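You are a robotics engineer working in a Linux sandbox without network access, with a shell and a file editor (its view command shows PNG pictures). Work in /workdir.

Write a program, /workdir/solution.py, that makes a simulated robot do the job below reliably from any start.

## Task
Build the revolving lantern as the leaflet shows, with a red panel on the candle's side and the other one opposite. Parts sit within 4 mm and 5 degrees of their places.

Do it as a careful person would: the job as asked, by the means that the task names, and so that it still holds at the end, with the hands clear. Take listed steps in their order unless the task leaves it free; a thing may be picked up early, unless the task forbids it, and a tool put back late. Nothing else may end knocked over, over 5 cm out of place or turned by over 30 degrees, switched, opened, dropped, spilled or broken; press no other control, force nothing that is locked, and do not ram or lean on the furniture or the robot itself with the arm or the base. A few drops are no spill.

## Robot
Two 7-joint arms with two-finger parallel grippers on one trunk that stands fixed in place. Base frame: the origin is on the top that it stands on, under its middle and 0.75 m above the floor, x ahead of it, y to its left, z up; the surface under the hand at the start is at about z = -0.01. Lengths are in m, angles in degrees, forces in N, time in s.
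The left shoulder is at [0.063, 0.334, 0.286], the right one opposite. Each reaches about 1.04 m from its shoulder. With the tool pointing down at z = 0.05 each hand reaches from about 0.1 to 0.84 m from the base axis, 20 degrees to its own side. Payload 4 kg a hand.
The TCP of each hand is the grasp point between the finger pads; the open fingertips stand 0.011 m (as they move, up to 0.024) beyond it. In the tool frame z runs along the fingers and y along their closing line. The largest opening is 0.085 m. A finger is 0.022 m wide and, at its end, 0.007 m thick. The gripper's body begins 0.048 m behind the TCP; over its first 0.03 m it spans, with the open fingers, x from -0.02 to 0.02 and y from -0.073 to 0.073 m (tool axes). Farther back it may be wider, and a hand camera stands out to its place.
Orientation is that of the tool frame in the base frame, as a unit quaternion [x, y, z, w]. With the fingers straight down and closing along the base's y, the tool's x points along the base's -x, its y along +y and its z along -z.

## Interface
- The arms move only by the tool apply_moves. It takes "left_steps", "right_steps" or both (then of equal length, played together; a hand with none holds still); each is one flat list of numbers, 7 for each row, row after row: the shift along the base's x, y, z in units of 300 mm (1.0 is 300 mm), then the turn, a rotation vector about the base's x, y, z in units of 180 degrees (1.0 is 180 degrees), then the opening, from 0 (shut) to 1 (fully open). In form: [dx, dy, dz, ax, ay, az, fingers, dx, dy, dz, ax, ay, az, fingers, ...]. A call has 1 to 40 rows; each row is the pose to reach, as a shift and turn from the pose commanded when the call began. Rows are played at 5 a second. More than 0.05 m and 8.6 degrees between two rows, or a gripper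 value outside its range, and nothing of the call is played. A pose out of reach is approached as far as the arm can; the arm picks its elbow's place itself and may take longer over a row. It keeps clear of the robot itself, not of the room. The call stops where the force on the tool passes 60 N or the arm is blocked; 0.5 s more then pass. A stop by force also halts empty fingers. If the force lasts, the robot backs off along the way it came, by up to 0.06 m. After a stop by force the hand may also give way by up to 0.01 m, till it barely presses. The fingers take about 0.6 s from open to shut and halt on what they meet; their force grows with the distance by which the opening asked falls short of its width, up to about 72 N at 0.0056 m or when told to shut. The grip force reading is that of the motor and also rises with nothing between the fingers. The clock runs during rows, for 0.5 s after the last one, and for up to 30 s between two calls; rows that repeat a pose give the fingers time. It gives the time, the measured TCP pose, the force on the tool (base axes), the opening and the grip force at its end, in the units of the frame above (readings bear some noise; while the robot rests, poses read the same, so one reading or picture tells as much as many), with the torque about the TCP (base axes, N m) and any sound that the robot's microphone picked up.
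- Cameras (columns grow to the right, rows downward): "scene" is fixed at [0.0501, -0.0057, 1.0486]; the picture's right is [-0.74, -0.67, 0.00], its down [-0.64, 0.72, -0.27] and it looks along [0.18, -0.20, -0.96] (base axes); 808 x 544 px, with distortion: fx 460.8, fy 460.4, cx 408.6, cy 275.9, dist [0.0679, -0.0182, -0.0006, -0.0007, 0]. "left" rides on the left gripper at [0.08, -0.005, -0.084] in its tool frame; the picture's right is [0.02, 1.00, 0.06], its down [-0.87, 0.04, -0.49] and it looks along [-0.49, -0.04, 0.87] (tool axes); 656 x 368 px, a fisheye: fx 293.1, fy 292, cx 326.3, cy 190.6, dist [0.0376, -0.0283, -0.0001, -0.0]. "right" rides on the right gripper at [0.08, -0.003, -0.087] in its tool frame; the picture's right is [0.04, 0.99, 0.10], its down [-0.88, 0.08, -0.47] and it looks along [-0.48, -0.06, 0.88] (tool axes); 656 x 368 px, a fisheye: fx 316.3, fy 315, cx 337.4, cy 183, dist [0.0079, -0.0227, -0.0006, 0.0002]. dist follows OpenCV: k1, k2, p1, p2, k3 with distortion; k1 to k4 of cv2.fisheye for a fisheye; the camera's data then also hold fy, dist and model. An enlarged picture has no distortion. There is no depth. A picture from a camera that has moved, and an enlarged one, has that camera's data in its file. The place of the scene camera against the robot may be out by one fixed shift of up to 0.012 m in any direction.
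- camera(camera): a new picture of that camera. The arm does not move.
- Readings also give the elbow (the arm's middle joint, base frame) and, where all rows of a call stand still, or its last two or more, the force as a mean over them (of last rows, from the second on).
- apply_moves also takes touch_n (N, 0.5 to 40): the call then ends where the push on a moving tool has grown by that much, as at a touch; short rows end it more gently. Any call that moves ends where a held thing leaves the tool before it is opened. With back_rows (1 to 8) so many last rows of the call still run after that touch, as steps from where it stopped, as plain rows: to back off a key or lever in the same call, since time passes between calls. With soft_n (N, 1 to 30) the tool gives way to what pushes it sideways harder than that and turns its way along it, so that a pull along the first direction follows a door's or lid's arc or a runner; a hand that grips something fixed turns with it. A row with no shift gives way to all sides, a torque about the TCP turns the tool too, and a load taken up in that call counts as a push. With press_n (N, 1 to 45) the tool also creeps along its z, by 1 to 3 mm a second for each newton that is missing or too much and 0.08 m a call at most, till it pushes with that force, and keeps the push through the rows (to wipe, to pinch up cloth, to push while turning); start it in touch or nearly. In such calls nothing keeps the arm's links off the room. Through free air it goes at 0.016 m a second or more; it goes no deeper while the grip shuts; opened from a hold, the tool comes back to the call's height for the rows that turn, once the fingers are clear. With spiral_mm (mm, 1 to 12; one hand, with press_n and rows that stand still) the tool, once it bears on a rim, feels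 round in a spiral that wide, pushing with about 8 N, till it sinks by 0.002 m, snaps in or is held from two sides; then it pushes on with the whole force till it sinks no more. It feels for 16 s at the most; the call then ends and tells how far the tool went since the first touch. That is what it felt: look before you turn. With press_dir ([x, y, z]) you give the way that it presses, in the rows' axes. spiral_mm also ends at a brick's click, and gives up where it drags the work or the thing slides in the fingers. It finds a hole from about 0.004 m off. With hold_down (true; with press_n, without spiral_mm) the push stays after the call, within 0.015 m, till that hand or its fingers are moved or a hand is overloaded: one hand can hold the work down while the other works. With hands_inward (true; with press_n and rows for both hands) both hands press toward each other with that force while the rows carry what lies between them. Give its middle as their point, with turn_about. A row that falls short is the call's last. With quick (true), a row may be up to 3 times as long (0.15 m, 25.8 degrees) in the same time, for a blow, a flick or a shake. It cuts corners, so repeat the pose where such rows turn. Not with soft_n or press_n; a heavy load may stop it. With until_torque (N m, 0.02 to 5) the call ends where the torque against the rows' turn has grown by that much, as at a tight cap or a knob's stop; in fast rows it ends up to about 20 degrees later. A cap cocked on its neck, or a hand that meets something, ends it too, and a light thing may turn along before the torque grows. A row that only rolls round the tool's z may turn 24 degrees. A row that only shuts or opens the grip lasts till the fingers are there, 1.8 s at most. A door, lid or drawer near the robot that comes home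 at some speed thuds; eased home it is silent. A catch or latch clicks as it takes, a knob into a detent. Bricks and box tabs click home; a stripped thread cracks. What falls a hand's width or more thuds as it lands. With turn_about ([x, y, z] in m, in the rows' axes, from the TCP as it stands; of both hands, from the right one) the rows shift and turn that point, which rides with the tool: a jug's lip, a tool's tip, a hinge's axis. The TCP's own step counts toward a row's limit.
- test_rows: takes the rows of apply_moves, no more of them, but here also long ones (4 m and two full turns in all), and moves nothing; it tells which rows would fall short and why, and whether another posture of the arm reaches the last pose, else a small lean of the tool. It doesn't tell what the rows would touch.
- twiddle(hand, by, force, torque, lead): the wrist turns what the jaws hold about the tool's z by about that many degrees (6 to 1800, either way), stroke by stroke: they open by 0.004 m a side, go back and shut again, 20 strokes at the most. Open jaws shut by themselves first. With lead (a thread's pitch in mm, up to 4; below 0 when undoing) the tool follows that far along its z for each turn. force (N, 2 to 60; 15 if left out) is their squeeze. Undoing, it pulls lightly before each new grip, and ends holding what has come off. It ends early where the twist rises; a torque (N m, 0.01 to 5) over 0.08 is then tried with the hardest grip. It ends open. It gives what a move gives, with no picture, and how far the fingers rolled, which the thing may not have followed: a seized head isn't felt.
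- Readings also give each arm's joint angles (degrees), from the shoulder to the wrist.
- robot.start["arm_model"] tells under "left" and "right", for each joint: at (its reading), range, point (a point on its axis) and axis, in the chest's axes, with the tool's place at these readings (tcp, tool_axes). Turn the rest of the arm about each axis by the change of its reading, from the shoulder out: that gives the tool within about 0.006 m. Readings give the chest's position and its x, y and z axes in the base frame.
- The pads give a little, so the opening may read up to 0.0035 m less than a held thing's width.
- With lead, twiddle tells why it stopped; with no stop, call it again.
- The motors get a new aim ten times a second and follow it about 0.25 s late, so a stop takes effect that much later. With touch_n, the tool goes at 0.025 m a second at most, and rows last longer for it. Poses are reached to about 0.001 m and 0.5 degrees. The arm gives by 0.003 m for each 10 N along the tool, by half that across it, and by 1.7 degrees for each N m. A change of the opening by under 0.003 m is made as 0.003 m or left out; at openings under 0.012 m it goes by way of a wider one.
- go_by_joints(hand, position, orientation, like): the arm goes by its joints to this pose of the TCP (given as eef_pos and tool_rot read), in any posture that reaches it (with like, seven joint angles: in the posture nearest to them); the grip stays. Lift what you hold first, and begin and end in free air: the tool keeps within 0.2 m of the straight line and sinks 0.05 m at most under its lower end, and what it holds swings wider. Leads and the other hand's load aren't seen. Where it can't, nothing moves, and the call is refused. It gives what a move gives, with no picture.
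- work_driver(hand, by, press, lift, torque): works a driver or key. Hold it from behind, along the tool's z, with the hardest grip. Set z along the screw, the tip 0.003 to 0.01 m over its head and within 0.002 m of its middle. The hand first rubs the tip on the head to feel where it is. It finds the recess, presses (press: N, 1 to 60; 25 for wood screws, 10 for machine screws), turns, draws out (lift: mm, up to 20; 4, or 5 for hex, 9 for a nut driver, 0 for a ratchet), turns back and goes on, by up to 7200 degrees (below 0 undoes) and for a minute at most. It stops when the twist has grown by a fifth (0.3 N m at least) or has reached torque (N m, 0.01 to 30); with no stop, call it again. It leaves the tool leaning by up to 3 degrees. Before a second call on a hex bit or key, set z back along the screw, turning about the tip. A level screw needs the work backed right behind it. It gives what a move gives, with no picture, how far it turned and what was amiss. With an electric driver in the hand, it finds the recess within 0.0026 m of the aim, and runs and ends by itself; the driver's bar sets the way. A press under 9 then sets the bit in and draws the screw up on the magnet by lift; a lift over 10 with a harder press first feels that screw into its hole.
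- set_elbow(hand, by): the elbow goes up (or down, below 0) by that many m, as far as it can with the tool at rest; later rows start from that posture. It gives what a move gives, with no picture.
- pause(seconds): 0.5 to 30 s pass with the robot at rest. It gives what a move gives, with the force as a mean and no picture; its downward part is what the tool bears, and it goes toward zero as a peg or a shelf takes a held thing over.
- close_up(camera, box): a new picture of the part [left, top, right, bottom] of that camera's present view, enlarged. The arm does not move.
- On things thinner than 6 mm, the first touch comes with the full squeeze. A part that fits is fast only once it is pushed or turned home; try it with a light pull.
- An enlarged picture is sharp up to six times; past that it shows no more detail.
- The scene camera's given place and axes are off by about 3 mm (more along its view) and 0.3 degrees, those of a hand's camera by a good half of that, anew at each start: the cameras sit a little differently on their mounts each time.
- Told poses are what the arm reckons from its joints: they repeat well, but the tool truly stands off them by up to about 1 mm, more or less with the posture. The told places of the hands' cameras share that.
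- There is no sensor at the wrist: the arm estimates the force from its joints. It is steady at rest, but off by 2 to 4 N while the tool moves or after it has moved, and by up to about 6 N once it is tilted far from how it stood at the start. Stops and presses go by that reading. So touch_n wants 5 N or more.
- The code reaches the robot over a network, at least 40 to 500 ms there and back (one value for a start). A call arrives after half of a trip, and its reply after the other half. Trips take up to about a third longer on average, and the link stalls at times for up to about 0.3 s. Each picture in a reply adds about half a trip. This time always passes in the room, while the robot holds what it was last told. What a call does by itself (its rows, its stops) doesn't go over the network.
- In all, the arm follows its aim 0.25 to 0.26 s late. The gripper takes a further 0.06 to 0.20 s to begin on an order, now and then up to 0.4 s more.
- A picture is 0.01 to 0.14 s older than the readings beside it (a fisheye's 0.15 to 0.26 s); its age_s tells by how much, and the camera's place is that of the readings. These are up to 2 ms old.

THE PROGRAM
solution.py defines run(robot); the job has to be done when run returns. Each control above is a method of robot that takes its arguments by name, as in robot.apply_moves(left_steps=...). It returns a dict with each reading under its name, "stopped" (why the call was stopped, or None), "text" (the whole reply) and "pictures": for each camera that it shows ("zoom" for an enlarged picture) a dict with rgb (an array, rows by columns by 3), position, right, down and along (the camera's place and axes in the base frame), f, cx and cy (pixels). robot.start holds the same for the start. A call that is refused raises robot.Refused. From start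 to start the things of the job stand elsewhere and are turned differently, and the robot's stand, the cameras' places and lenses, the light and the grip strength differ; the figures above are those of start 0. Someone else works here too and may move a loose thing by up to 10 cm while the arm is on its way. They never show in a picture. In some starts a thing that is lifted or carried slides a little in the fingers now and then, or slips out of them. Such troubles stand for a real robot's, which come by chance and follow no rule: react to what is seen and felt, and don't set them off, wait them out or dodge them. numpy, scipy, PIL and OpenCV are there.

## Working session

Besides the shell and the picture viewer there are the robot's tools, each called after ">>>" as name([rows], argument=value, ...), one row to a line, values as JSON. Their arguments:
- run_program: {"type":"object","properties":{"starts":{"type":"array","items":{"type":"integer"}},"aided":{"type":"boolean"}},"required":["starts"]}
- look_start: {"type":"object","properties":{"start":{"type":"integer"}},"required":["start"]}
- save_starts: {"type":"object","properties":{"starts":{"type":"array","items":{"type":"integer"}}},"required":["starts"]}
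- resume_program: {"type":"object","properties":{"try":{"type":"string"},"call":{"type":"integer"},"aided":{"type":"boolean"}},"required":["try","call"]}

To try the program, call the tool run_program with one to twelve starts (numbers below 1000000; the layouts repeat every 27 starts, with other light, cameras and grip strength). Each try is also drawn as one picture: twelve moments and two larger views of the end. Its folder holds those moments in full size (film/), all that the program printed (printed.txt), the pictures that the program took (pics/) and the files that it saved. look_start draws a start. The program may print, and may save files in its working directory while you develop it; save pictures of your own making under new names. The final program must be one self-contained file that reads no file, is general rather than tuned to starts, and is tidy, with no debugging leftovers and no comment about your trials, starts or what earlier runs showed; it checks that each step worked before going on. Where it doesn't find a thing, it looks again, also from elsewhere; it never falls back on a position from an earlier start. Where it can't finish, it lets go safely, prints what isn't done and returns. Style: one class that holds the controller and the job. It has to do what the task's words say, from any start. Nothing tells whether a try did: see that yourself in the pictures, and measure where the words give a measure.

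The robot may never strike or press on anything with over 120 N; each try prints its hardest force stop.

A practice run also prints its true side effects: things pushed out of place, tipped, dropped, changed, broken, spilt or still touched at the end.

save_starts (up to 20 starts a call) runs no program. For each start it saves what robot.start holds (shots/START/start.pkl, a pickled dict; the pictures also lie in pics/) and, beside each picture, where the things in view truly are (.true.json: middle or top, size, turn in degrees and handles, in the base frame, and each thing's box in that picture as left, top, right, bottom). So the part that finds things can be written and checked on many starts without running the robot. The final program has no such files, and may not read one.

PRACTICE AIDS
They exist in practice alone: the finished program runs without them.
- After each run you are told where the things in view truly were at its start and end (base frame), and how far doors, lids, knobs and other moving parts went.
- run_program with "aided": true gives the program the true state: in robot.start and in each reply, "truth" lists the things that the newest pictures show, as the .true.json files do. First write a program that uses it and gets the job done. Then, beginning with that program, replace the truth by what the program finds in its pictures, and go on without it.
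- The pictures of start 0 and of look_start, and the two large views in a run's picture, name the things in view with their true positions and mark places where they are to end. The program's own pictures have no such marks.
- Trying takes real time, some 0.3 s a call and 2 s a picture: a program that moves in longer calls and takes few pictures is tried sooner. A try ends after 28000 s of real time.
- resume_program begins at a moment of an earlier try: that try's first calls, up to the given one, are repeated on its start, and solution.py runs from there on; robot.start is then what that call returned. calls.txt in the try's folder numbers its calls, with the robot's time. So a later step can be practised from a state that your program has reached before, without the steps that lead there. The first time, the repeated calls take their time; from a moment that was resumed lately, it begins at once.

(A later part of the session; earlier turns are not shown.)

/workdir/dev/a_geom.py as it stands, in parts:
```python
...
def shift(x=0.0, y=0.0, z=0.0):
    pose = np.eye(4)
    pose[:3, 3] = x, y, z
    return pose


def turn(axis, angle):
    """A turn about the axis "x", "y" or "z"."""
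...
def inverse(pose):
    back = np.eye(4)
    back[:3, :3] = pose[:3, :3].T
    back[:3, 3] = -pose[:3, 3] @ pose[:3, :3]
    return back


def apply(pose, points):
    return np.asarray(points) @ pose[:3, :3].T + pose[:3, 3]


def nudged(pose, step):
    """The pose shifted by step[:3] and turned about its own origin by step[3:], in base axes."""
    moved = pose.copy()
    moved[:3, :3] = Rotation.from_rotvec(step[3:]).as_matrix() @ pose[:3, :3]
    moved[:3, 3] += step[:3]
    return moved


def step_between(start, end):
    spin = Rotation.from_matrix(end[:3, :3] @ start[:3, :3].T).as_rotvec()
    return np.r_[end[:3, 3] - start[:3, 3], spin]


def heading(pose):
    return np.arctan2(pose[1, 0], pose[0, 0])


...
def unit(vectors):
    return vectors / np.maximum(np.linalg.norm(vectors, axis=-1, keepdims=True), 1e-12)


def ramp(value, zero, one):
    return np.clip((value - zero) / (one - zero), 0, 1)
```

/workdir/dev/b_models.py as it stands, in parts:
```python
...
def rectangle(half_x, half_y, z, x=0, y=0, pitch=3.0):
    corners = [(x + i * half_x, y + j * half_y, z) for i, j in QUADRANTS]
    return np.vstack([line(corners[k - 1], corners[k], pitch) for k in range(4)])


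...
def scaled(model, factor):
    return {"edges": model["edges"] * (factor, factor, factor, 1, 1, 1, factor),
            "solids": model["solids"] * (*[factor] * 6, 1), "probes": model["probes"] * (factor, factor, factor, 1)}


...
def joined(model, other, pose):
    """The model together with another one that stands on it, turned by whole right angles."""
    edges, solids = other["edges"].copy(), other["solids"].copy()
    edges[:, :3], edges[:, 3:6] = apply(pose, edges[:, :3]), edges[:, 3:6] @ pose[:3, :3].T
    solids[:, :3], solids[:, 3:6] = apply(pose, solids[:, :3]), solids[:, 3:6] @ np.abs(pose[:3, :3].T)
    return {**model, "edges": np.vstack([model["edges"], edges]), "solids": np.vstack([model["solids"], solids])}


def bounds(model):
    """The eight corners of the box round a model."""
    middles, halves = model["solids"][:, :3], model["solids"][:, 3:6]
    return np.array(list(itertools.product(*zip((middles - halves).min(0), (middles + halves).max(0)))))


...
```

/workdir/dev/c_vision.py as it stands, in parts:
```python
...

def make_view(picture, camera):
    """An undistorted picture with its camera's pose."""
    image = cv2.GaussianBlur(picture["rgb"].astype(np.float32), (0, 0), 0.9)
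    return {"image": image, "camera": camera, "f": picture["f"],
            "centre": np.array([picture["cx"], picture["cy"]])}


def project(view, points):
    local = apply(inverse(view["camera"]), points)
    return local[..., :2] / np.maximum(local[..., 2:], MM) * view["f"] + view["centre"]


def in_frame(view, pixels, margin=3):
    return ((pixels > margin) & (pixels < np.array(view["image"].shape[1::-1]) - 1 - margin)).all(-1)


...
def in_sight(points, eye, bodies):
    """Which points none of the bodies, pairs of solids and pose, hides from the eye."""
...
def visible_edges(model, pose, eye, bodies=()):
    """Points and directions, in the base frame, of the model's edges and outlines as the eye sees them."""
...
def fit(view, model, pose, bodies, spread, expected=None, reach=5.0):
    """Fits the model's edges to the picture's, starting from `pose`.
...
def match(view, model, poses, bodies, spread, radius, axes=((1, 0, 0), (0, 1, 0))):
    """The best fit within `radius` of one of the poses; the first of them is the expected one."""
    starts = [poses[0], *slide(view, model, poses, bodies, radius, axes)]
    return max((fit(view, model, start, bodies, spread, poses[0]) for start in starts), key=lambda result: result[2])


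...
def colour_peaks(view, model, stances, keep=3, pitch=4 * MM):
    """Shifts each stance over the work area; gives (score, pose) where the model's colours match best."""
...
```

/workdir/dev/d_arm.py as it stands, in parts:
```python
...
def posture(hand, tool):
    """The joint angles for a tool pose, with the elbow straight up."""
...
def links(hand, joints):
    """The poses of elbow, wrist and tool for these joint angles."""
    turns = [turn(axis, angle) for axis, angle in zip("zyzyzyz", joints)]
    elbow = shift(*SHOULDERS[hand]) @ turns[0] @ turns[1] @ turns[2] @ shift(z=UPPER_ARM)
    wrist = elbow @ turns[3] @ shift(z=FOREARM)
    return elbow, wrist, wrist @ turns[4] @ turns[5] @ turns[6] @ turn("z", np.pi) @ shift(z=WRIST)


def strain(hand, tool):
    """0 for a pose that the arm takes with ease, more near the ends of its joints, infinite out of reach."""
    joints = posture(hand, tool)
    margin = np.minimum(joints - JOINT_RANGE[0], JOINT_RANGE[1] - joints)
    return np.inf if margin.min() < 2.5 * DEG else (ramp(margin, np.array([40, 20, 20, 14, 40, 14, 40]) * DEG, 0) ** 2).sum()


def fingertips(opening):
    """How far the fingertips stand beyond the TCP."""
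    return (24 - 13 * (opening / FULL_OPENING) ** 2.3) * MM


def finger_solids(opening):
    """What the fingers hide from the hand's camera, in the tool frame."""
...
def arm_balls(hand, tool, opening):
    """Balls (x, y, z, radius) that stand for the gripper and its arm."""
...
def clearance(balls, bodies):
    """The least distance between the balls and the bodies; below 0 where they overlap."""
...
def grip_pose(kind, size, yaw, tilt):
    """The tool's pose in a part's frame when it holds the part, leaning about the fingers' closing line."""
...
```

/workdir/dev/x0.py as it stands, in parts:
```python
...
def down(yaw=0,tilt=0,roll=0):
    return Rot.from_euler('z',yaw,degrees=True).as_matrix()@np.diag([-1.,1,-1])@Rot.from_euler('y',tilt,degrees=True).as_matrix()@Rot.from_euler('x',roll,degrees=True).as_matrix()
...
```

```bash
cd /workdir && python3 - <<'E'
s=open('dev/c_vision.py').read()
s=s.replace('''def make_view(''','''def camera_pose(picture):
    pose = shift(*picture["position"])
    pose[:3, :3] = Rotation.from_matrix(np.c_[picture["right"], picture["down"], picture["along"]]).as_matrix()
    return pose


def fisheye_pixels(lens, camera, points):
    """About where the points lie in the whole picture of a hand's camera."""
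    local = apply(inverse(camera), points)
    angle = np.arctan2(np.hypot(local[:, 0], local[:, 1]), local[:, 2])
    return unit(local[:, :2]) * angle[:, None] * lens["f"] + (lens["cx"], lens["cy"])


def make_view(''')
open('dev/c_vision.py','w').write(s)
E
cat > dev/e_job.py <<'E'
# ---------------------------------------------------------------- the job

FREE_AIR = 0.2          # over the table, above every part
SURVEY = ((0.23, 0.48), (0.23, 0.24), (0.23, 0.0), (0.23, -0.26), (0.23, -0.52))
SECOND_SURVEY = tuple((x, y) for y in (-0.66, -0.4, -0.13, 0.13, 0.4, 0.62) for x in (0.1, 0.4))
LOOSE_TURNS = {"base": 90, "post rack": 180, "panel rack": 180, "crown": 90, "drum": 0, "candle": 0}
GOOD_SHARE = 0.45       # of a model's edge points, for a thing to count as seen


class LanternBuilder:
    """Controls the two arms and builds the lantern.

    `things` tells for each name its kind, its holder (None for the table, a hand, or another
    thing) and its pose in that holder's frame. A step that did not work raises RuntimeError.
    """

    def __init__(self, robot):
        self.robot = robot
        self.readings = dict(robot.start)
        self.aim = {hand: self.tool(hand) for hand in HANDS}
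        self.opening = {hand: FULL_OPENING for hand in HANDS}
        self.lens = {hand: robot.start["pictures"][hand] for hand in HANDS}
        self.told_mount = {hand: inverse(self.aim[hand]) @ camera_pose(self.lens[hand]) for hand in HANDS}
        self.mount = dict(self.told_mount)
        self.rest = {hand: shift(0.28, 0.62 * side, 0.36) @ turn("z", np.pi) @ DOWN for hand, side in SIDES.items()}
        self.size = 1.0
        self.table = -0.006
        self.things = {}

    # ---- what is known

    def tool(self, hand):
        pose = shift(*self.readings[f"{hand}_eef_pos"])
        pose[:3, :3] = Rotation.from_quat(self.readings[f"{hand}_tool_rot"]).as_matrix()
        return pose

    def width(self, hand):
        return max(self.readings[f"{hand}_gripper_width"], 0.0)

    def note(self, name, kind, holder, pose):
        self.things[name] = SimpleNamespace(kind=kind, holder=holder, pose=pose)

    def held_by(self, holder):
        return [name for name, thing in self.things.items() if thing.holder == holder]

    def where(self, name):
        if name is None or name in HANDS:
            return self.aim.get(name, np.eye(4))
        return self.where(self.things[name].holder) @ self.things[name].pose

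    def model(self, kind):
        return scaled(MODELS[kind], self.size)

    def whole(self, name):
        """The model of a thing with all that stands in it."""
        model = self.model(self.things[name].kind)
        for part in map(self.things.get, self.held_by(name)):
            model = joined(model, self.model(part.kind), part.pose)
        return model

    def seat(self, x, y, z, yaw=0.0):
        """A pose given in the models' millimetres, turned about the holder's middle."""
        return turn("z", yaw) @ shift(*np.array([x, y, z]) * MM * self.size)

    def bodies(self, *but):
        """The solids of all things but the named ones and what these hold."""
        return [(self.model(thing.kind)["solids"], self.where(name)) for name, thing in self.things.items()
                if name not in but and thing.holder not in but]

    def screens(self, hand, *but):
        """All that may stand in the way of a hand's camera."""
        return [(finger_solids(self.width(hand)), self.aim[hand]), *self.bodies(*but)]

    def load(self, hand):
        """The corners of what the hand holds, in the tool frame."""
        return np.vstack([np.zeros((0, 3)), *(apply(self.things[name].pose, bounds(self.whole(name)))
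                                              for name in self.held_by(hand))])

    # ---- planning

    def raised(self, tool, load):
        """The tool pose, lifted until fingers and load are in free air."""
        lowest = apply(tool, np.vstack([load, (0, 0, fingertips(0))]))[:, 2].min()
        return shift(z=max(0.0, self.table + FREE_AIR - lowest)) @ tool

    def obstacles(self, *but):
        return [*self.bodies(*but), STAND, (np.array([box(2, 2, -1, 0)]), shift(z=self.table))]

    def cost(self, hand, tools, opening, obstacles, other_arm=None):
        """How awkward these tool poses are for the arm; infinite if it can't take one of them."""
        total = sum(strain(hand, tool) for tool in tools)
        if np.isinf(total):
            return total
        if other_arm is None:
            other_arm = arm_balls(OTHER[hand], self.rest[OTHER[hand]], FULL_OPENING)
        for tool in tools:
            balls = arm_balls(hand, tool, opening)
            room = min(clearance(balls, obstacles), gap(balls, other_arm) - 0.015)
            total += 8 * ramp(room, 0.025, 0) ** 2 + 30 * max(0.0, -clearance(balls, [BACK])) if room > 0 else np.inf
        return total / len(tools)

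    def best_turn(self, hand, kind, pose, grip, obstacles):
        """Of the turns in which a part at this pose looks the same, the easiest for this grip: (cost, turn)."""
        handling, load = HANDLING[kind], apply(inverse(grip), bounds(self.model(kind)))
        options = []
        for angle in np.arange(handling.symmetry) * 2 * np.pi / handling.symmetry:
            low = pose @ turn("z", angle) @ grip
            tools = [low, shift(z=0.05) @ low, self.raised(low, load)]
            options.append((self.cost(hand, tools, self.loose_opening(kind), obstacles), angle))
        cost, angle = min(options)
        return cost, turn("z", angle)

    def loose_opening(self, kind):
        return HANDLING[kind].width * self.size + 0.016

    def plan_grips(self, name, goal):
        """The ways to take a part and set it down at the goal, the easiest first: (cost, hand, grip)."""
        kind, obstacles, plans = self.things[name].kind, self.obstacles(name), []
        yaws = (0, 22.5, 45, 67.5) if kind == "crown" else (0,)
        for tilt, hand, yaw in itertools.product((0, 12, -12, 24, -24, 36, -36, 46, -46), HANDS, yaws):
            grip, cost = grip_pose(kind, self.size, yaw * DEG, tilt * DEG), (tilt / 36) ** 2
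            taking, spin = self.best_turn(hand, kind, self.where(name), grip, obstacles)
            if np.isfinite(taking):
                plans.append((cost + taking + self.best_turn(hand, kind, goal, grip, obstacles)[0], hand, spin @ grip))
        plans = sorted((plan for plan in plans if np.isfinite(plan[0])), key=lambda plan: plan[0])
        if not plans:
            raise RuntimeError(f"no hand can carry the {name} to its place")
        return plans

    # ---- moving

    def play(self, hand, steps, **options):
        """Plays rows of shifts (m) and turns (rad); gives why the call was stopped, if it was."""
        steps = np.array(steps, float)
        rows = np.c_[steps[:, :3] / 0.3, steps[:, 3:] / np.pi, np.full(len(steps), self.opening[hand] / FULL_OPENING)]
        self.readings.update(self.robot.apply_moves(**{f"{hand}_steps": rows.ravel().tolist()}, **options))
        return self.readings["stopped"]

    def is_at(self, hand, pose):
        miss = step_between(pose, self.tool(hand))
        return np.linalg.norm(miss[:3]) < 5 * MM and np.linalg.norm(miss[3:]) < 2 * DEG

    def move(self, hand, goal, stride=0.03, **options):
        """Goes straight to a pose; tells whether it got there."""
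        start = self.aim[hand]
        step = step_between(start, goal)
        length, angle = np.linalg.norm(step[:3]), np.linalg.norm(step[3:])
        if length < 0.1 * MM and angle < 0.05 * DEG:
            return True
        count = min(40, int(np.ceil(max(length / stride, angle / (6 * DEG)))))
        stopped = self.play(hand, np.outer(np.arange(1, count + 1) / count, step), **options)
        way = (self.tool(hand)[:3, 3] - start[:3, 3]) @ step[:3] / max(length, MM) ** 2 if stopped else 1
        reached = nudged(start, step * np.clip(way, 0, 1))
        self.aim[hand] = reached if self.is_at(hand, reached) else self.tool(hand)
        return not stopped and self.is_at(hand, goal)

    def feel_down(self, hand, goal, stride=4 * MM):
        """Sinks toward a pose until something is met; gives the height that is left."""
        self.move(hand, goal, stride, touch_n=8)
        return self.tool(hand)[2, 3] - goal[2, 3]

    def set_fingers(self, hand, opening):
        if opening != self.opening[hand]:
            self.opening[hand] = opening
            self.play(hand, np.zeros((3, 6)))

    def check_load(self, hand):
        for name in self.held_by(hand):
            width = HANDLING[self.things[name].kind].width * self.size
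            if not max(MM, width - 4 * MM) < self.width(hand) < width + 2.5 * MM:
                self.note(name, self.things[name].kind, None, self.where(name))
                raise RuntimeError(f"the {name} slipped out of the {hand} hand")

    def go(self, hand, goal, stride=0.03):
        """A straight move that has to arrive, with its load."""
        arrived = self.move(hand, goal, stride)
        self.check_load(hand)
        if not arrived:
            raise RuntimeError(f"the {hand} hand did not get where it was sent")

    def swing(self, hand, goal):
        """Goes to a pose by the joints, or straight where the arm finds no such way."""
        try:
            self.readings.update(self.robot.go_by_joints(
                hand=hand, position=goal[:3, 3].tolist(), orientation=Rotation.from_matrix(goal[:3, :3]).as_quat().tolist(),
                like=(posture(hand, goal) * JOINT_SIGNS[hand] / DEG).tolist()))
            self.aim[hand] = goal if self.is_at(hand, goal) else self.tool(hand)
            self.check_load(hand)
        except self.robot.Refused as reason:
            print(f"going straight instead: {reason}")
        self.go(hand, goal)

    def route_cost(self, hand, route):
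        """How near the arm and its load come to the stand, the leaflet and the other arm, going by the joints."""
        other_arm = arm_balls(OTHER[hand], self.aim[OTHER[hand]], self.width(OTHER[hand]))
        load, worst = self.load(hand), 0.0
        for start, end in zip(route, route[1:]):
            for joints in np.linspace(posture(hand, start), posture(hand, end), 12):
                tool = links(hand, joints)[2]
                balls = np.vstack([arm_balls(hand, tool, self.width(hand)), np.c_[apply(tool, load), np.zeros(len(load))]])
                worst = max(worst, 0.03 - min(clearance(balls, [STAND, BACK, *self.bodies(hand)]), gap(balls, other_arm)))
        return worst + 0.003 * len(route)

    def travel(self, hand, goal, alone=True):
        """Goes up into free air and across to above the goal; the other arm first makes room."""
        if alone:
            self.park(OTHER[hand])
        start, end = self.raised(self.aim[hand], self.load(hand)), self.raised(goal, self.load(hand))
        self.go(hand, start)
        if self.is_at(hand, end):
            return self.go(hand, end)
        routes = [[start, end]]
        halfway = links(hand, (posture(hand, start) + posture(hand, end)) / 2)[2]
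        outward = (halfway[:3, 3] - SHOULDERS[hand]) * (1, 1, 0)
        for detour in ((0, 0, 0.08), 0.28 * unit(outward) - outward + (0, 0, 0.04), (0.1, 0, 0.04)):
            if np.isfinite(strain(hand, shift(*detour) @ halfway)):
                routes.append([start, shift(*detour) @ halfway, end])
        for pose in min(routes, key=lambda route: self.route_cost(hand, route))[1:]:
            self.swing(hand, pose)

    def park(self, hand):
        if not self.is_at(hand, self.raised(self.rest[hand], self.load(hand))):
            self.travel(hand, self.rest[hand], alone=False)

    # ---- looking

    def snap(self, hand, points):
        """An enlarged picture that takes in these points, as far as the camera sees them."""
        lens = self.lens[hand]
        frame = np.array(lens["rgb"].shape[1::-1])
        pixels = np.clip(fisheye_pixels(lens, self.aim[hand] @ self.mount[hand], points), 0, frame)
        middle, half = (pixels.min(0) + pixels.max(0)) / 2, np.maximum(np.ptp(pixels, axis=0) / 2 + 16, 55)
        corners = np.clip([middle - half, middle + half], 0, frame)
        self.readings.update(self.robot.pause(seconds=0.5))
        picture = self.robot.close_up(camera=hand, box=[int(value) for value in corners.ravel()])["pictures"]["zoom"]
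        tool = camera_pose(picture) @ inverse(self.told_mount[hand])
        return {**make_view(picture, tool @ self.mount[hand]), "hand": hand, "tool": tool,
                "fingers": (finger_solids(self.width(hand)), tool)}

    def snap_things(self, hand, *names):
        return self.snap(hand, np.vstack([apply(self.where(name), self.whole(name)["edges"][:, :3]) for name in names]))

    def calibrate(self, hand):
        """Finds where the camera truly sits on the hand, from the open finger pads."""
        self.set_fingers(hand, FULL_OPENING)
        view = self.snap(hand, apply(self.aim[hand], bounds(PADS)))
        tool = view["tool"]
        poses = [tool @ shift(-depth, 0, depth) for depth in (0, 2 * MM, -2 * MM)]
        pads, _, share = match(view, PADS, poses, [], [2 * MM] * 3 + [0] * 4, 5 * MM,
                               np.array([(0.7, 0, 0.7), (0, 1, 0)]) @ tool[:3, :3].T)
        if share > 0.6:
            self.mount[hand] = inverse(pads) @ tool @ self.mount[hand]
        return share > 0.6

    def viewpoint(self, sights, distances):
        """Picks a hand and one of the sights, poses whose z points at the eye; gives the tool pose for each distance."""
        options, obstacles = [], self.obstacles(*HANDS)
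        for hand, (rank, sight) in itertools.product(HANDS, enumerate(sights)):
            eye = shift(*self.mount[hand][:3, 3]) @ SIGHT_LINE
            tools = [self.raised(sight @ DOWN @ shift(z=-distance) @ inverse(eye), self.load(hand)) for distance in distances]
            way = np.abs(posture(hand, tools[0]) - posture(hand, self.aim[hand])).max()
            idle = self.is_at(hand, self.rest[hand])
            options.append((self.cost(hand, tools, self.width(hand), obstacles) + 0.1 * way + 0.2 * idle + 0.01 * rank,
                            hand, tools))
        cost, hand, tools = min(options, key=lambda option: option[0])
        return (hand, tools) if np.isfinite(cost) else (None, [])

    def overview(self, x, y):
        """A wide picture of the table round a spot, in a list; the list is empty if no hand gets there."""
        spot = shift(x, y, self.table)
        for distance, rolls, slants in ((0.58, (90, -90), (0,)), (0.52, (90, -90, 70, -70, 110, -110), (0, 10)),
                                        (0.45, range(0, 360, 30), (0, 20, -20))):
            hand, tools = self.viewpoint([spot @ turn("y", slant * DEG) @ turn("z", roll * DEG)
                                          for slant in slants for roll in rolls], [distance])
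            if hand:
                self.travel(hand, tools[0])
                return [self.snap(hand, apply(spot, rectangle(330, 210, 0, pitch=100)[:, :3] * MM))]
        return []

    def loose_model(self, name):
        """The model to search for; a rack is taken to be full until it has been seen."""
        if name in self.things:
            return self.whole(name)
        model = self.model(name)
        for seat in self.rack_seats(name):
            model = joined(model, self.model(name.split()[0]), seat)
        return model

    def rack_seats(self, name):
        return {"post rack": [self.seat(x, 0, DECK) for x in range(-100, 101, 50)],
                "panel rack": [self.seat(0, y, 4) for y in range(-60, 61, 40)]}.get(name, [])

    def locate(self, name, views):
        """Looks for a thing that stands on the table, anywhere in these pictures; tells whether it is there."""
        model, turns = self.loose_model(name), LOOSE_TURNS[name]
        stances = [shift(z=self.table) @ turn("z", yaw * DEG) for yaw in range(0, max(turns, 1), 6)]
        peaks = [(*peak, view) for view in views for peak in colour_peaks(view, model, stances)]
        spread = [0.02, 0.02, 0, 0, 0, 0.2 * bool(turns), 0.005 if "base" in self.things else 0.05]
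        sizes = (1,) if "base" in self.things else (0.95, 1, 1.05)
        found = []
        for colour, pose, view in sorted(peaks, key=lambda peak: -peak[0])[:5]:
            poses = [pose @ turn("z", yaw * DEG) for yaw in ((0, 3, -3, 6, -6, 9, -9, 12, -12) if turns else (0,))]
            for size in sizes if colour > 0.55 else ():
                pose, _, share = match(view, scaled(model, size), poses, [view["fingers"]], spread, 0.02)
                found.append((share * colour, pose))
        merit, pose = max(found, key=lambda pair: pair[0], default=(0, None))
        if merit > 0.36:
            self.note(name, name, None, pose)
        return merit > 0.36

    def search(self, name, views=()):
        """Finds a loose thing: in the pictures at hand, else from above its last place, else from all round."""
        spots = [self.where(name)[:2, 3], *SURVEY] if name in self.things else []
        if not (self.locate(name, views) or any(self.locate(name, self.overview(*spot)) for spot in (*spots, *SECOND_SURVEY))):
            raise LookupError(f"the {name} is nowhere to be seen")

    def refit(self, view, name, radius):
        """Updates the pose of a loose thing that should be within `radius` of its place; tells whether it is."""
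        spread = [radius / 2, radius / 2, 0.7 * MM, 0.2 * DEG, 0.2 * DEG, 5 * radius * bool(LOOSE_TURNS[name]), 0.004]
        poses = [self.where(name) @ turn("z", yaw * spread[5]) for yaw in ((0, 0.5, -0.5) if spread[5] else (0,))]
        pose, _, share = match(view, self.whole(name), poses, self.screens(view["hand"], name), spread, radius)
        if share > GOOD_SHARE:
            self.things[name].pose = shift(*pose[:2, 3], self.table) @ turn("z", heading(pose))
        return share > GOOD_SHARE

    def inspect(self, name, slants, distances):
        """Close pictures of a loose thing, from a slant toward its y axis and from each of the distances."""
        middle = self.where(name) @ shift(z=0.04)
        hand, tools = self.viewpoint([middle @ turn("x", slant * DEG) @ turn("z", roll * DEG)
                                      for slant in slants for roll in range(0, 360, 30)], distances)
        if not hand:
            raise RuntimeError(f"no hand gets a view of the {name}")
        self.travel(hand, tools[0])
        views = []
        for tool in tools:
            self.go(hand, tool)
            views.append(self.snap(hand, apply(self.where(name), 1.1 * bounds(self.loose_model(name)))))
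        return views

    def measure_base(self):
        """Finds the cup's side, and from two distances the size of the parts and the height of the table."""
        spread, rows, eyes = [0.01, 0.01, 0, 0.3 * DEG, 0.3 * DEG, 0.1, 0.05], [], []
        for view in self.inspect("base", (0, 12, -12, 24, -24), (0.47, 0.28)):
            fits = []
            for quarter, size in itertools.product(range(4), (0.96, 1.04)):
                pose = self.where("base") @ turn("z", quarter * np.pi / 2)
                pose, factor, share = match(view, scaled(MODELS["base"], size), [pose], [view["fingers"]], spread, 0.012)
                fits.append((share, size * factor, pose))
            share, size, pose = max(fits, key=lambda result: result[0])
            if share < GOOD_SHARE:
                raise RuntimeError("the base is not where it was")
            eyes.append(view["camera"][:3, 3])
            rows.append(np.c_[np.eye(3), (eyes[-1] - pose[:3, 3]) / size])
        solution, misfit = np.linalg.lstsq(np.vstack(rows), np.concatenate(eyes), rcond=None)[:2]
        if misfit.sum() > (3 * MM) ** 2:
            raise RuntimeError("the two pictures of the base do not agree")
        self.table, self.size = solution[2:]
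        self.things["base"].pose = shift(*solution[:3]) @ turn("z", heading(pose))

    def read_post_rack(self):
        """Tells the spindle from the posts; they are numbered from the robot's left to its right."""
        view, = self.inspect("post rack", (22, -22, 10, -10), (0.36,))
        if not self.locate("post rack", [view]):
            raise RuntimeError("the post rack is not where it was")
        rack = self.where("post rack")
        seats = sorted(self.rack_seats("post rack"), key=lambda seat: -(rack @ seat)[1, 3])
        spread = [MM, MM, 0, DEG, DEG, 4 * DEG, 0]
        likeness = {kind: np.array([fit(view, self.model(kind), rack @ seat, self.screens(view["hand"]), spread)[2]
                                    for seat in seats]) for kind in ("post", "spindle")}
        self.note("spindle", "spindle", "post rack", seats.pop(np.argmax(likeness["spindle"] - likeness["post"])))
        for number, seat in enumerate(seats, 1):
            self.note(f"post {number}", "post", "post rack", seat)

    def read_panel_rack(self):
        """Tells the two red panels from the two yellow ones."""
        view, = self.inspect("panel rack", (30, -30, 20, -20), (0.36,))
        seats = self.rack_seats("panel rack")
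        for number, seat in enumerate(seats, 1):
            self.note(f"panel {number}", "panel", "panel rack", seat)
        seen, screens = self.locate("panel rack", [view]), self.screens(view["hand"])
        poses = [self.where("panel rack") @ self.things.pop(name).pose for name in self.held_by("panel rack")]
        paper = np.array(list(itertools.product((-36, -31, -26, 26, 31, 36), (-2, 2), range(20, 94, 4)))) * MM * self.size
        greens = []
        for pose in poses:
            points = apply(pose, paper)
            pixels = project(view, points[in_sight(points, view["camera"][:3, 3], screens)])
            column, row = np.rint(pixels[in_frame(view, pixels)]).astype(int).T
            if not seen or len(row) < 10:
                raise RuntimeError("the panels are not in view")
            greens.append(np.median(view["image"][row, column, 1] / (view["image"][row, column, 0] + 1)))
        for rank, index in enumerate(np.argsort(greens)):
            self.note(f"{'red' if rank < 2 else 'yellow'} panel {rank % 2 + 1}", "panel", "panel rack", seats[index])

    def survey(self):
        for hand in HANDS:
            self.park(hand)
            self.calibrate(hand)
        views = [view for spot in SURVEY for view in self.overview(*spot)]
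        for name, examine in (("base", self.measure_base), ("panel rack", self.read_panel_rack),
                              ("post rack", self.read_post_rack), ("crown", None), ("drum", None), ("candle", None)):
            self.search(name, views)
            if examine:
                self.persist(examine, lambda: self.search(name))

    def fit_held(self, view, name):
        """Updates how a part sits in the fingers, where it may have slid or swung."""
        hand, tool, thing = view["hand"], view["tool"], self.things[name]
        pads, expected = tool @ shift(z=0.012), tool @ thing.pose
        lever = np.eye(7)
        lever[:3, :3] = lever[3:6, 3:6] = tool[:3, :3]
        lever[:3, 3:6] = np.cross(tool[:3, :3].T, expected[:3, 3] - pads[:3, 3]).T
        wobble = (3 if thing.kind == "crown" else 0.6) * DEG
        spread = lever @ np.diag(np.array([2 * MM, 0.7 * MM, 3 * MM, wobble, 3 * DEG, wobble, 0.005]) ** 2) @ lever.T
        poses = [pads @ turn("y", angle * DEG) @ inverse(pads) @ expected for angle in (0, 3, -3, 6, -6, 10, -10)]
        pose, _, share = match(view, self.model(thing.kind), poses, self.screens(hand, name), spread, 0.012,
                               tool[:3, [0, 2]].T)
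        if share > GOOD_SHARE:
            thing.pose = inverse(tool) @ pose
        return share > GOOD_SHARE

    def fit_seated(self, view, name):
        """The pose of a part that should stand in its holder, or None if it isn't seen there."""
        kind = self.things[name].kind
        spread = [MM, MM, MM, DEG, DEG, 3 * DEG * (HANDLING[kind].symmetry <= 4), 0.004]
        pose, _, share = match(view, self.model(kind), [self.where(name)], self.screens(view["hand"], name), spread, 3 * MM)
        return pose if share > GOOD_SHARE else None

    def vantage(self, hand, name, goal):
        """The nearest pose in free air over the goal from which fingers and load leave a thing in view."""
        above, lens, options = self.raised(goal, self.load(hand)), self.lens[hand], []
        model, obstacles = self.whole(name), self.obstacles(hand)
        for x, y in itertools.product((0, 0.07, -0.07, 0.14, -0.14, 0.21, -0.21), repeat=2):
            tool = shift(x, y) @ above
            camera = tool @ self.mount[hand]
            points, _ = visible_edges(model, self.where(name), camera[:3, 3])
            screens = [(finger_solids(self.width(hand)), tool),
                       *((self.whole(part)["solids"], tool @ self.things[part].pose) for part in self.held_by(hand))]
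            pixels = fisheye_pixels(lens, camera, points)
            seen = in_sight(points, camera[:3, 3], screens) & in_frame({"image": lens["rgb"]}, pixels)
            options.append((np.hypot(x, y) - min(seen.mean(), 0.55), tool))
        for _, tool in sorted(options, key=lambda option: option[0]):
            if np.isfinite(self.cost(hand, [tool], self.width(hand), obstacles)):
                return tool
        return above

    def approach(self, hand, name, goal, hover):
        """Brings the hand to `hover` over goal(), a tool pose that depends on the named thing and on the load.

        Both are looked at from free air and again from close by; gives the last picture.
        """
        self.travel(hand, self.vantage(hand, name, goal()))
        for radius in (0.015, 0.003):
            view = self.snap_things(hand, name, *self.held_by(hand))
            for part in self.held_by(hand):
                self.fit_held(view, part)
            if not self.refit(view, name, radius):
                self.search(name)
                raise RuntimeError(f"the {name} was not where it had been")
            self.go(hand, shift(z=self.aim[hand][2, 3] - goal()[2, 3]) @ goal())
            self.go(hand, shift(z=hover) @ goal())
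        return view

    # ---- taking and setting down

    def grasp(self, hand, name, grip):
        """Shuts the fingers on a part where it stands."""
        thing = self.things[name]
        top = bounds(self.model(thing.kind))[:, 2].max() - HANDLING[thing.kind].pad_end * self.size
        self.set_fingers(hand, self.loose_opening(thing.kind))
        view = self.approach(hand, thing.holder or name, lambda: self.where(name) @ grip, top + 0.015)
        pose = self.fit_seated(view, name) if thing.holder else None
        pose = self.where(name) if pose is None else pose
        self.go(hand, shift(z=top + 0.008) @ pose @ grip)
        if self.feel_down(hand, pose @ grip) > 2 * MM:
            raise RuntimeError(f"the fingers met something on the way to the {name}")
        self.set_fingers(hand, 0.0)
        if abs(self.width(hand) - HANDLING[thing.kind].width * self.size) > 2 * MM:
            raise RuntimeError(f"the fingers did not shut on the {name} as they should")
        self.note(name, thing.kind, hand, inverse(self.aim[hand]) @ pose)

    def rack_follows(self, hand, seat):
        """Lifts the gripped part a little and tells whether the post rack comes along; if so, sets it back."""
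        low, rack, lift = self.aim[hand], self.where("post rack"), 0.01
        self.go(hand, shift(z=lift) @ low, 3 * MM)
        view = self.snap_things(hand, "post rack")
        poses = [rack, *(shift(z=lift) @ rack @ seat @ turn("y", angle * DEG) @ inverse(seat) for angle in (0, 1.3, -1.3, 2.6, -2.6))]
        fits = [fit(view, self.whole("post rack"), pose, self.screens(hand, "post rack"),
                    [2 * MM, 2 * MM, 2 * MM, DEG, DEG, 2 * DEG, 0], reach=8) for pose in poses]
        pose = max(fits, key=lambda result: result[2])[0]
        follows = (pose @ seat - rack @ seat)[2, 3] > 0.4 * lift
        if follows:
            self.feel_down(hand, low, 2 * MM)
        return follows

    def plan_bracing(self, name, plans):
        """Picks a grip on a tight part, and a pose in which the other hand's shut fingers bear on the rack beside it."""
        rack, x = self.where("post rack"), self.things[name].pose[0, 3] / (MM * self.size)
        spots = [rack @ self.seat(at, 0, DECK) for at in (x - 75, x + 75) if abs(at) < 110]
        obstacles, options = self.obstacles("post rack") + [(self.whole(part)["solids"], self.where(part))
                                                            for part in self.held_by("post rack")], []
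        for cost, hand, grip in plans:
            puller = np.vstack([arm_balls(hand, shift(z=up) @ self.where(name) @ grip, 0.035) for up in (0, 0.05, 0.1)])
            for spot, yaw, tilt in itertools.product(spots, range(0, 360, 30), (35, -35, 45, -45)):
                brace = (spot @ turn("z", yaw * DEG) @ DOWN @ turn("y", tilt * DEG)
                         @ shift(np.sign(tilt) * 9 * MM, 0, 1.5 * MM - fingertips(0)))
                tools = [brace @ shift(z=-back) for back in (0, 0.1, 0.24)]
                options.append((cost + self.cost(OTHER[hand], tools, 0, obstacles, puller), hand, grip, brace))
        cost, hand, grip, brace = min(options, key=lambda option: option[0])
        if np.isinf(cost):
            raise RuntimeError("the two hands find no room at the post rack")
        return hand, grip, brace

    def draw_out(self, hand, name, brace):
        """Draws a tight part out of the rack with a steady pull, while the other hand holds the rack down."""
        helper, start = OTHER[hand], self.tool(hand)[2, 3]
        self.set_fingers(helper, 0.0)
        self.travel(helper, brace @ shift(z=-0.24), alone=False)
        standoff = self.aim[helper]
        try:
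            self.go(helper, shift(z=0.012) @ brace)
            if abs(self.feel_down(helper, shift(z=-0.008) @ brace, 2 * MM) - 0.008) > 0.006:
                raise RuntimeError("the helping hand missed the post rack")
            self.play(helper, np.zeros((8, 6)), press_n=30, press_dir=[0, 0, -1], hold_down=True)
            self.aim[helper] = self.tool(helper)
            pull = float(np.clip(0.4 * self.readings[f"{hand}_gripper_force"], 8, 18))
            for _ in range(90):
                self.play(hand, np.zeros((40, 6)), press_n=pull, press_dir=[0, 0, 1])
                self.aim[hand] = self.tool(hand)
                self.check_load(hand)
                if self.aim[hand][2, 3] > start + 0.03:
                    return
            raise RuntimeError(f"the {name} does not come out of the rack")
        finally:
            self.move(helper, shift(z=0.012) @ self.aim[helper], 4 * MM)
            self.move(helper, standoff)
            self.park(helper)

    def take(self, name, goal):
        """Picks a part up so that it can be set down at the goal; gives the hand that holds it."""
        source, plans = self.things[name], self.plan_grips(name, goal)
        _, hand, grip = plans[0]
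        self.grasp(hand, name, grip)
        if source.holder == "post rack" and self.rack_follows(hand, source.pose):
            self.set_fingers(hand, self.loose_opening(source.kind))
            self.things[name] = source
            hand, grip, brace = self.plan_bracing(name, plans)
            self.grasp(hand, name, grip)
            self.draw_out(hand, name, brace)
        self.go(hand, shift(z=0.025) @ self.aim[hand], 6 * MM)
        return hand

    def insert(self, hand, name, holder, seat):
        """Lowers the held part into its seat, lets go, and checks that it sits there."""
        thing = self.things[name]
        entry = HANDLING[thing.kind].entry * self.size
        cost, spin = self.best_turn(hand, thing.kind, self.where(holder) @ seat, inverse(thing.pose), self.obstacles(name))

        def goal():
            return self.where(holder) @ seat @ spin @ inverse(thing.pose)

        self.approach(hand, holder, goal, entry + 0.01)
        left = self.feel_down(hand, shift(z=-0.7 * MM) @ goal(), 2.5 * MM)
        if left > 3.5 * MM:
            raise RuntimeError(f"the {name} stopped {left / MM:.0f} mm short of its seat")
        self.set_fingers(hand, self.loose_opening(thing.kind))
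        self.note(name, thing.kind, holder, seat)
        self.go(hand, shift(z=0.06) @ self.aim[hand], 0.015)
        view = self.snap_things(hand, holder)
        self.refit(view, holder, 0.004)
        self.fit_seated(view, name)

    def persist(self, action, remedy, tries=4):
        """Does an action; where it did not work, applies the remedy and does it again."""
        for attempt in range(1, tries + 1):
            try:
                return action()
            except RuntimeError as trouble:
                if attempt == tries:
                    raise
                print(f"{trouble}; trying again")
                remedy()

    def build_in(self, name, seat):
        def carry():
            holder = self.things[name].holder
            hand = holder if holder in HANDS else self.take(name, self.where("base") @ seat)
            self.insert(hand, name, "base", seat)

        def remedy():
            for hand in HANDS:
                if not self.held_by(hand) and self.opening[hand] == 0:
                    self.set_fingers(hand, self.width(hand) + 0.016)

        self.persist(carry, remedy)

    def steps(self):
        """The leaflet's steps, as pairs of a part and its seat on the base."""
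        yield "candle", self.seat(CUP, 0, DECK)
        yield "spindle", self.seat(0, 0, DECK)
        yield "drum", self.seat(0, 0, DECK + 36)
        corners = sorted((self.seat(i * CORNER, j * CORNER, DECK) for i, j in QUADRANTS),
                         key=lambda seat: np.linalg.norm((self.where("base") @ seat)[:3, 3] - SHOULDERS["right"]))
        for number, seat in enumerate(corners, 1):
            yield f"post {number}", seat
        for name, yaw in (("yellow panel 1", 0), ("yellow panel 2", 180), ("red panel 1", -90), ("red panel 2", 90)):
            yield name, self.seat(0, CORNER, DECK, yaw * DEG)
        yield "crown", self.seat(0, 0, DECK + 110)

    def run(self):
        self.survey()
        for name, seat in self.steps():
            self.build_in(name, seat)
        for hand in HANDS:
            self.park(hand)


def run(robot):
    LanternBuilder(robot).run()
E
cat > dev/plantest.py <<'E'
exec(open('/workdir/dev/lib.py').read())
def from_truth(k,jit=0,rng=None):
    st=pickle.load(open(f'/workdir/shots/{k}/start.pkl','rb'))
    B=LanternBuilder(SimpleNamespace(start=st))
    T=[]
    for f in glob.glob(f'/workdir/shots/{k}/pics/*.true.json'):
        for t in json.load(open(f))['things']:
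            if not any(u['name']==t['name'] and u['centre']==t['centre'] for u in T): T.append(t)
    g=lambda n:[t for t in T if t['name']==n]
    b=g('lantern base')[0];B.size=b['size'][0]/0.15;B.table=b['foot_top_z'][0]
    for n,tn,dy in(('base','lantern base',-90),('post rack','post rack',0),('panel rack','panel rack',0),('crown','lantern crown',0),('drum','fish drum',0),('candle','short candle',0)):
        if g(tn): t=g(tn)[0];B.note(n,n,None,shift(*t['centre'][:2],B.table)@turn('z',(t['yaw']+dy)*DEG))
    rack=B.where('post rack');seats=sorted(B.rack_seats('post rack'),key=lambda s:-(rack@s)[1,3])
    sp=g('spindle');i=int(np.argmin([np.linalg.norm((rack@s)[:2,3]-sp[0]['centre'][:2]) for s in seats])) if sp else 2
    B.note('spindle','spindle','post rack',seats.pop(i))
    for n,s in enumerate(seats,1): B.note(f'post {n}','post','post rack',s)
    if 'panel rack' in B.things:
        for n,s in zip(('red panel 1','yellow panel 1','yellow panel 2','red panel 2'),B.rack_seats('panel rack')): B.note(n,'panel','panel rack',s)
    return B
if __name__=='__main__':
  for k in range(14):
    B=from_truth(k);out=[];t0=time.time()
    for name,seat in B.steps():
        if name not in B.things: out.append('?');continue
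        try:
            pl=B.plan_grips(name,B.where('base')@seat);c,h,G=pl[0]
            out.append(f'{name[:2]}:{h[0]}{np.degrees(np.arcsin(G[2,0])):.0f}/{c:.1f}')
            if name=='post 4':
                h,G,br=B.plan_bracing(name,pl);out.append(f'[{h[0]}{np.degrees(np.arcsin(G[2,0])):.0f}]')
        except RuntimeError as e: out.append('FAIL '+str(e))
        B.note(name,B.things[name].kind,'base',seat)
    print(k,' '.join(out),round(time.time()-t0))
E
python3 dev/plantest.py
```

```text
Traceback (most recent call last):
  File "/workdir/dev/plantest.py", line 22, in <module>
    B=from_truth(k);out=[];t0=time.time()
  File "/workdir/dev/plantest.py", line 13, in from_truth
    rack=B.where('post rack');seats=sorted(B.rack_seats('post rack'),key=lambda s:-(rack@s)[1,3])
  File "/workdir/dev/e_job.py", line 49, in where
    return self.where(self.things[name].holder) @ self.things[name].pose
                      ~~~~~~~~~~~^^^^^^
KeyError: 'post rack'
```

```bash
cd /workdir && python3 - <<'E'
s=open('dev/plantest.py').read()
s=s.replace("    rack=B.where('post rack');","""    if 'post rack' not in B.things:
        P=np.array(sorted([t['centre'] for t in g('lantern post')+g('spindle')],key=lambda c:c[1]));d=P[-1]-P[0];print('derived from',len(P))
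        B.note('post rack','post rack',None,shift(*P.mean(0)[:2],B.table)@turn('z',np.arctan2(d[1],d[0])))
    if 'panel rack' not in B.things:
        P=g('red panel')+g('yellow panel');print('panels derived from',len(P))
        if P: B.note('panel rack','panel rack',None,shift(*np.mean([t['centre'] for t in P],0)[:2],B.table)@turn('z',P[0]['yaw']*DEG))
    rack=B.where('post rack');""")
open('dev/plantest.py','w').write(s)
E
python3 dev/plantest.py
```

```text
derived from 5
0 ca:l-36/4.6 sp:l-0/0.0 dr:l12/0.4 po:r-24/0.7 po:l-0/0.1 po:l-0/0.0 po:l-0/0.0 [r-0] ye:l24/1.1 ye:r-12/0.5 re:l12/0.6 re:r-12/0.3 cr:r-12/0.5 8
derived from 5
1 ca:r24/2.1 sp:r12/0.5 dr:l-0/0.4 po:l-12/0.2 po:r12/0.1 po:r-0/0.0 po:r-0/0.0 [r-0] ye:r-0/0.7 ye:r-0/0.7 re:l-0/0.3 re:r-0/0.3 cr:r-0/0.5 7
derived from 5
2 ca:l12/1.5 sp:r12/0.4 dr:l-0/0.4 po:l-24/0.5 po:r-0/0.0 po:r-0/0.3 po:l-0/0.0 [r-0] ye:r-0/0.6 ye:r-0/0.5 re:r12/0.4 re:r-0/0.2 cr:r-0/0.5 9
3 ca:l12/1.6 sp:l-0/0.1 dr:l-12/0.5 po:r-0/0.0 po:r-0/0.0 po:l-0/0.0 po:r-0/0.0 [r-0] ye:r-24/1.5 ye:l24/1.3 re:r-36/1.7 re:r-12/0.5 cr:r-0/0.6 9
4 ca:l-12/1.6 sp:l-0/0.0 dr:l-0/0.4 po:l-12/0.1 po:r-0/0.0 po:l-0/0.0 po:r-0/0.0 [r-0] ye:r-0/0.5 ye:r-0/0.5 re:r-12/0.4 re:r-0/0.2 cr:r-0/0.5 9
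derived from 5
panels derived from 4
5 ca:l-12/1.5 sp:l-46/2.4 dr:r-0/0.4 po:l-0/0.1 po:l-12/0.1 po:l-12/0.3 po:l-24/0.5 [r-24] ye:l-0/0.6 ye:l-0/0.6 re:r-0/0.3 re:l-0/0.3 cr:r-12/0.5 6
6 ca:l12/1.5 sp:r-0/0.0 dr:l-0/0.4 po:r-12/0.1 po:r-0/0.0 po:r-0/0.0 po:l-0/0.0 [r-0] ye:l36/2.4 ye:l12/0.6 FAIL no hand can carry the red panel 1 to its place re:l12/0.5 cr:r-0/0.5 9
derived from 5
7 ca:l-12/1.7 sp:l-0/0.3 dr:r-12/0.5 po:r-12/0.2 po:l-0/0.0 po:r-0/0.0 po:l-0/0.1 [r-0] ye:r-12/1.4 ye:r-12/1.2 re:r-24/1.0 re:r-0/0.4 cr:r-0/0.7 8
panels derived from 4
8 ca:l-12/1.7 sp:l-0/0.1 dr:l-0/0.4 po:r-24/0.6 po:l-0/0.0 po:r-0/0.0 po:r-0/0.0 [r-0] ye:r-12/0.6 ye:r-12/0.7 re:r-12/0.5 re:r-24/0.8 cr:r-12/0.5 8
9 ca:l-12/1.5 sp:r-0/0.1 dr:l-0/0.4 po:l-12/0.1 po:l-12/0.2 po:r12/0.4 po:r12/0.1 [r12] ye:l-0/0.5 ye:r-0/0.5 re:r-0/0.2 re:l-0/0.2 cr:r-12/0.5 7
derived from 5
panels derived from 4
10 ca:l-12/1.5 sp:r-12/0.6 dr:l-0/0.4 po:r-12/0.3 po:l-0/0.0 po:r-0/0.0 po:l-0/0.0 [r-12] ye:r-12/0.6 ye:r-12/0.9 re:r-12/0.4 re:l-24/1.2 cr:r-0/0.5 9
11 ca:l12/1.5 sp:r12/0.8 dr:l-12/0.4 po:l-24/0.6 po:r-12/0.2 po:l-0/0.1 po:l-0/0.3 [r-0] ye:r-12/0.7 ye:r-12/0.7 re:r-12/0.4 re:r-24/0.7 cr:r-12/0.5 8
derived from 5
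12 ca:r-24/2.5 sp:r-0/0.4 dr:l-0/0.4 po:l-12/0.1 po:r-0/0.1 po:r-0/0.0 po:r-0/0.0 [r-0] ye:l12/1.1 ye:l-0/1.1 re:l-12/0.5 re:l12/0.5 cr:r-0/0.6 7
13 ca:l-12/1.6 sp:r-12/1.3 dr:l-0/0.4 po:l-24/1.7 po:l-24/0.6 po:r12/0.1 po:r-0/0.0 [r-0] ye:l-0/0.9 ye:l-0/0.9 re:l12/0.4 re:l-0/0.3 cr:r-12/0.8 8
```

```bash
cd /workdir && cat > tmp/t.py <<'E'
__name__='x';exec(open('/workdir/dev/plantest.py').read())
for k in range(14):
    B=from_truth(k)
    print(k,{n:(round(np.linalg.norm((B.where(n)[:3,3]-SHOULDERS['left'])[:2]),2),round(np.linalg.norm((B.where(n)[:3,3]-SHOULDERS['right'])[:2]),2)) for n in('base','red panel 1','red panel 2','crown','candle','drum','post 1','post 4') if n in B.things}.__repr__().replace('np.float64',''))
B=from_truth(6);n='red panel 1';print(B.where(n)[:3,3],heading(B.where(n))/DEG,B.where('base')[:3,3],heading(B.where('base'))/DEG)
for h in HANDS:
  for t in (0,12,-12,24,-24,36,-36,46,-46,56,-56):
    G=grip_pose('panel',B.size,0,t*DEG);ob=B.obstacles(n)
    print(h,t,round(B.best_turn(h,'panel',B.where(n),G,ob)[0],1),[round(float(B.best_turn(h,'panel',B.where('base')@B.seat(0,CORNER,DECK,a*DEG),G,ob)[0]),1) for a in(0,180,-90,90)])
E
python3 tmp/t.py | grep -v derived
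```

```text
0 {'base': ((0.5), (0.18)), 'red panel 1': ((0.71), (0.18)), 'red panel 2': ((0.78), (0.31)), 'crown': ((0.96), (0.35)), 'candle': ((0.32), (0.34)), 'drum': ((0.56), (0.29)), 'post 1': ((0.2), (0.54)), 'post 4': ((0.33), (0.39))}
1 {'base': ((0.38), (0.34)), 'red panel 1': ((0.57), (0.26)), 'red panel 2': ((0.62), (0.37)), 'crown': ((0.79), (0.32)), 'candle': ((0.12), (0.59)), 'drum': ((0.32), (0.62)), 'post 1': ((0.18), (0.73)), 'post 4': ((0.23), (0.54))}
2 {'base': ((0.52), (0.36)), 'red panel 1': ((0.69), (0.23)), 'red panel 2': ((0.73), (0.35)), 'crown': ((0.87), (0.3)), 'candle': ((0.33), (0.66)), 'drum': ((0.49), (0.18)), 'post 1': ((0.12), (0.55)), 'post 4': ((0.33), (0.34))}
3 {'base': ((0.56), (0.32)), 'red panel 1': ((0.72), (0.12)), 'red panel 2': ((0.72), (0.22)), 'crown': ((0.92), (0.31)), 'candle': ((0.39), (0.61)), 'drum': ((0.29), (0.74)), 'post 1': ((0.23), (0.48)), 'post 4': ((0.41), (0.29))}
4 {'base': ((0.56), (0.31)), 'red panel 1': ((0.72), (0.23)), 'red panel 2': ((0.8), (0.35)), 'crown': ((1.0), (0.43)), 'candle': ((0.22), (0.7)), 'drum': ((0.29), (0.65)), 'post 1': ((0.22), (0.54)), 'post 4': ((0.38), (0.33))}
5 {'base': ((0.32), (0.52)), 'red panel 1': ((0.38), (0.3)), 'red panel 2': ((0.45), (0.34)), 'crown': ((0.67), (0.27)), 'candle': ((0.42), (0.95)), 'drum': ((0.2), (0.48)), 'post 1': ((0.25), (0.85)), 'post 4': ((0.12), (0.65))}
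6 {'base': ((0.53), (0.34)), 'red panel 1': ((0.66), (0.09)), 'red panel 2': ((0.69), (0.21)), 'crown': ((0.92), (0.38)), 'candle': ((0.46), (0.5)), 'drum': ((0.51), (0.17)), 'post 1': ((0.15), (0.57)), 'post 4': ((0.35), (0.41))}
7 {'base': ((0.64), (0.23)), 'red panel 1': ((0.78), (0.16)), 'red panel 2': ((0.82), (0.26)), 'crown': ((1.02), (0.41)), 'candle': ((0.57), (0.44)), 'drum': ((0.47), (0.38)), 'post 1': ((0.31), (0.42)), 'post 4': ((0.44), (0.23))}
8 {'base': ((0.6), (0.2)), 'red panel 1': ((0.81), (0.29)), 'red panel 2': ((0.75), (0.17)), 'crown': ((0.89), (0.23)), 'candle': ((0.21), (0.47)), 'drum': ((0.51), (0.46)), 'post 1': ((0.27), (0.48)), 'post 4': ((0.41), (0.33))}
9 {'base': ((0.27), (0.44)), 'red panel 1': ((0.47), (0.28)), 'red panel 2': ((0.54), (0.35)), 'crown': ((0.79), (0.26)), 'candle': ((0.34), (0.66)), 'drum': ((0.3), (0.69)), 'post 1': ((0.22), (0.81)), 'post 4': ((0.17), (0.65))}
10 {'base': ((0.58), (0.23)), 'red panel 1': ((0.81), (0.28)), 'red panel 2': ((0.74), (0.16)), 'crown': ((1.01), (0.38)), 'candle': ((0.5), (0.5)), 'drum': ((0.33), (0.57)), 'post 1': ((0.26), (0.41)), 'post 4': ((0.47), (0.2))}
11 {'base': ((0.52), (0.21)), 'red panel 1': ((0.73), (0.23)), 'red panel 2': ((0.78), (0.35)), 'crown': ((0.97), (0.31)), 'candle': ((0.38), (0.39)), 'drum': ((0.28), (0.57)), 'post 1': ((0.14), (0.55)), 'post 4': ((0.32), (0.35))}
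12 {'base': ((0.41), (0.3)), 'red panel 1': ((0.56), (0.15)), 'red panel 2': ((0.63), (0.23)), 'crown': ((0.89), (0.3)), 'candle': ((0.11), (0.57)), 'drum': ((0.35), (0.58)), 'post 1': ((0.2), (0.7)), 'post 4': ((0.25), (0.52))}
13 {'base': ((0.38), (0.34)), 'red panel 1': ((0.53), (0.18)), 'red panel 2': ((0.56), (0.27)), 'crown': ((0.79), (0.2)), 'candle': ((0.24), (0.61)), 'drum': ((0.33), (0.56)), 'post 1': ((0.11), (0.68)), 'post 4': ((0.2), (0.49))}
[ 0.148 -0.321  0.002] -92.0 [ 0.333 -0.122 -0.002] 14.0
left 0 inf [0.0, 0.0, 0.0, 0.0]
left 12 inf [0.0, 0.0, 0.0, 0.0]
left -12 inf [0.0, 0.0, 0.1, 0.0]
left 24 inf [0.0, 0.0, 0.0, 0.0]
left -24 inf [0.0, 0.0, 0.0, 0.3]
left 36 inf [0.0, 0.2, 0.0, 0.0]
left -36 inf [0.0, 0.2, 0.0, 0.4]
left 46 inf [0.0, inf, 0.1, 0.4]
left -46 inf [0.0, inf, 0.0, inf]
left 56 8.4 [0.1, inf, 0.4, inf]
left -56 7.9 [0.0, inf, 0.0, inf]
right 0 inf [0.0, 0.0, 0.0, 0.0]
right 12 inf [0.0, 0.0, 0.0, 0.0]
right -12 inf [0.0, 0.0, 0.0, 0.0]
right 24 inf [0.0, inf, 0.0, 0.0]
right -24 inf [0.0, 0.0, 0.0, 0.0]
right 36 inf [0.5, inf, 0.0, 0.1]
right -36 inf [0.1, 0.1, 0.0, 0.1]
right 46 inf [inf, inf, 0.0, 0.3]
right -46 inf [inf, inf, 0.0, 0.1]
right 56 inf [inf, inf, 0.1, 0.7]
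right -56 7.8 [inf, inf, 0.0, 0.8]
```

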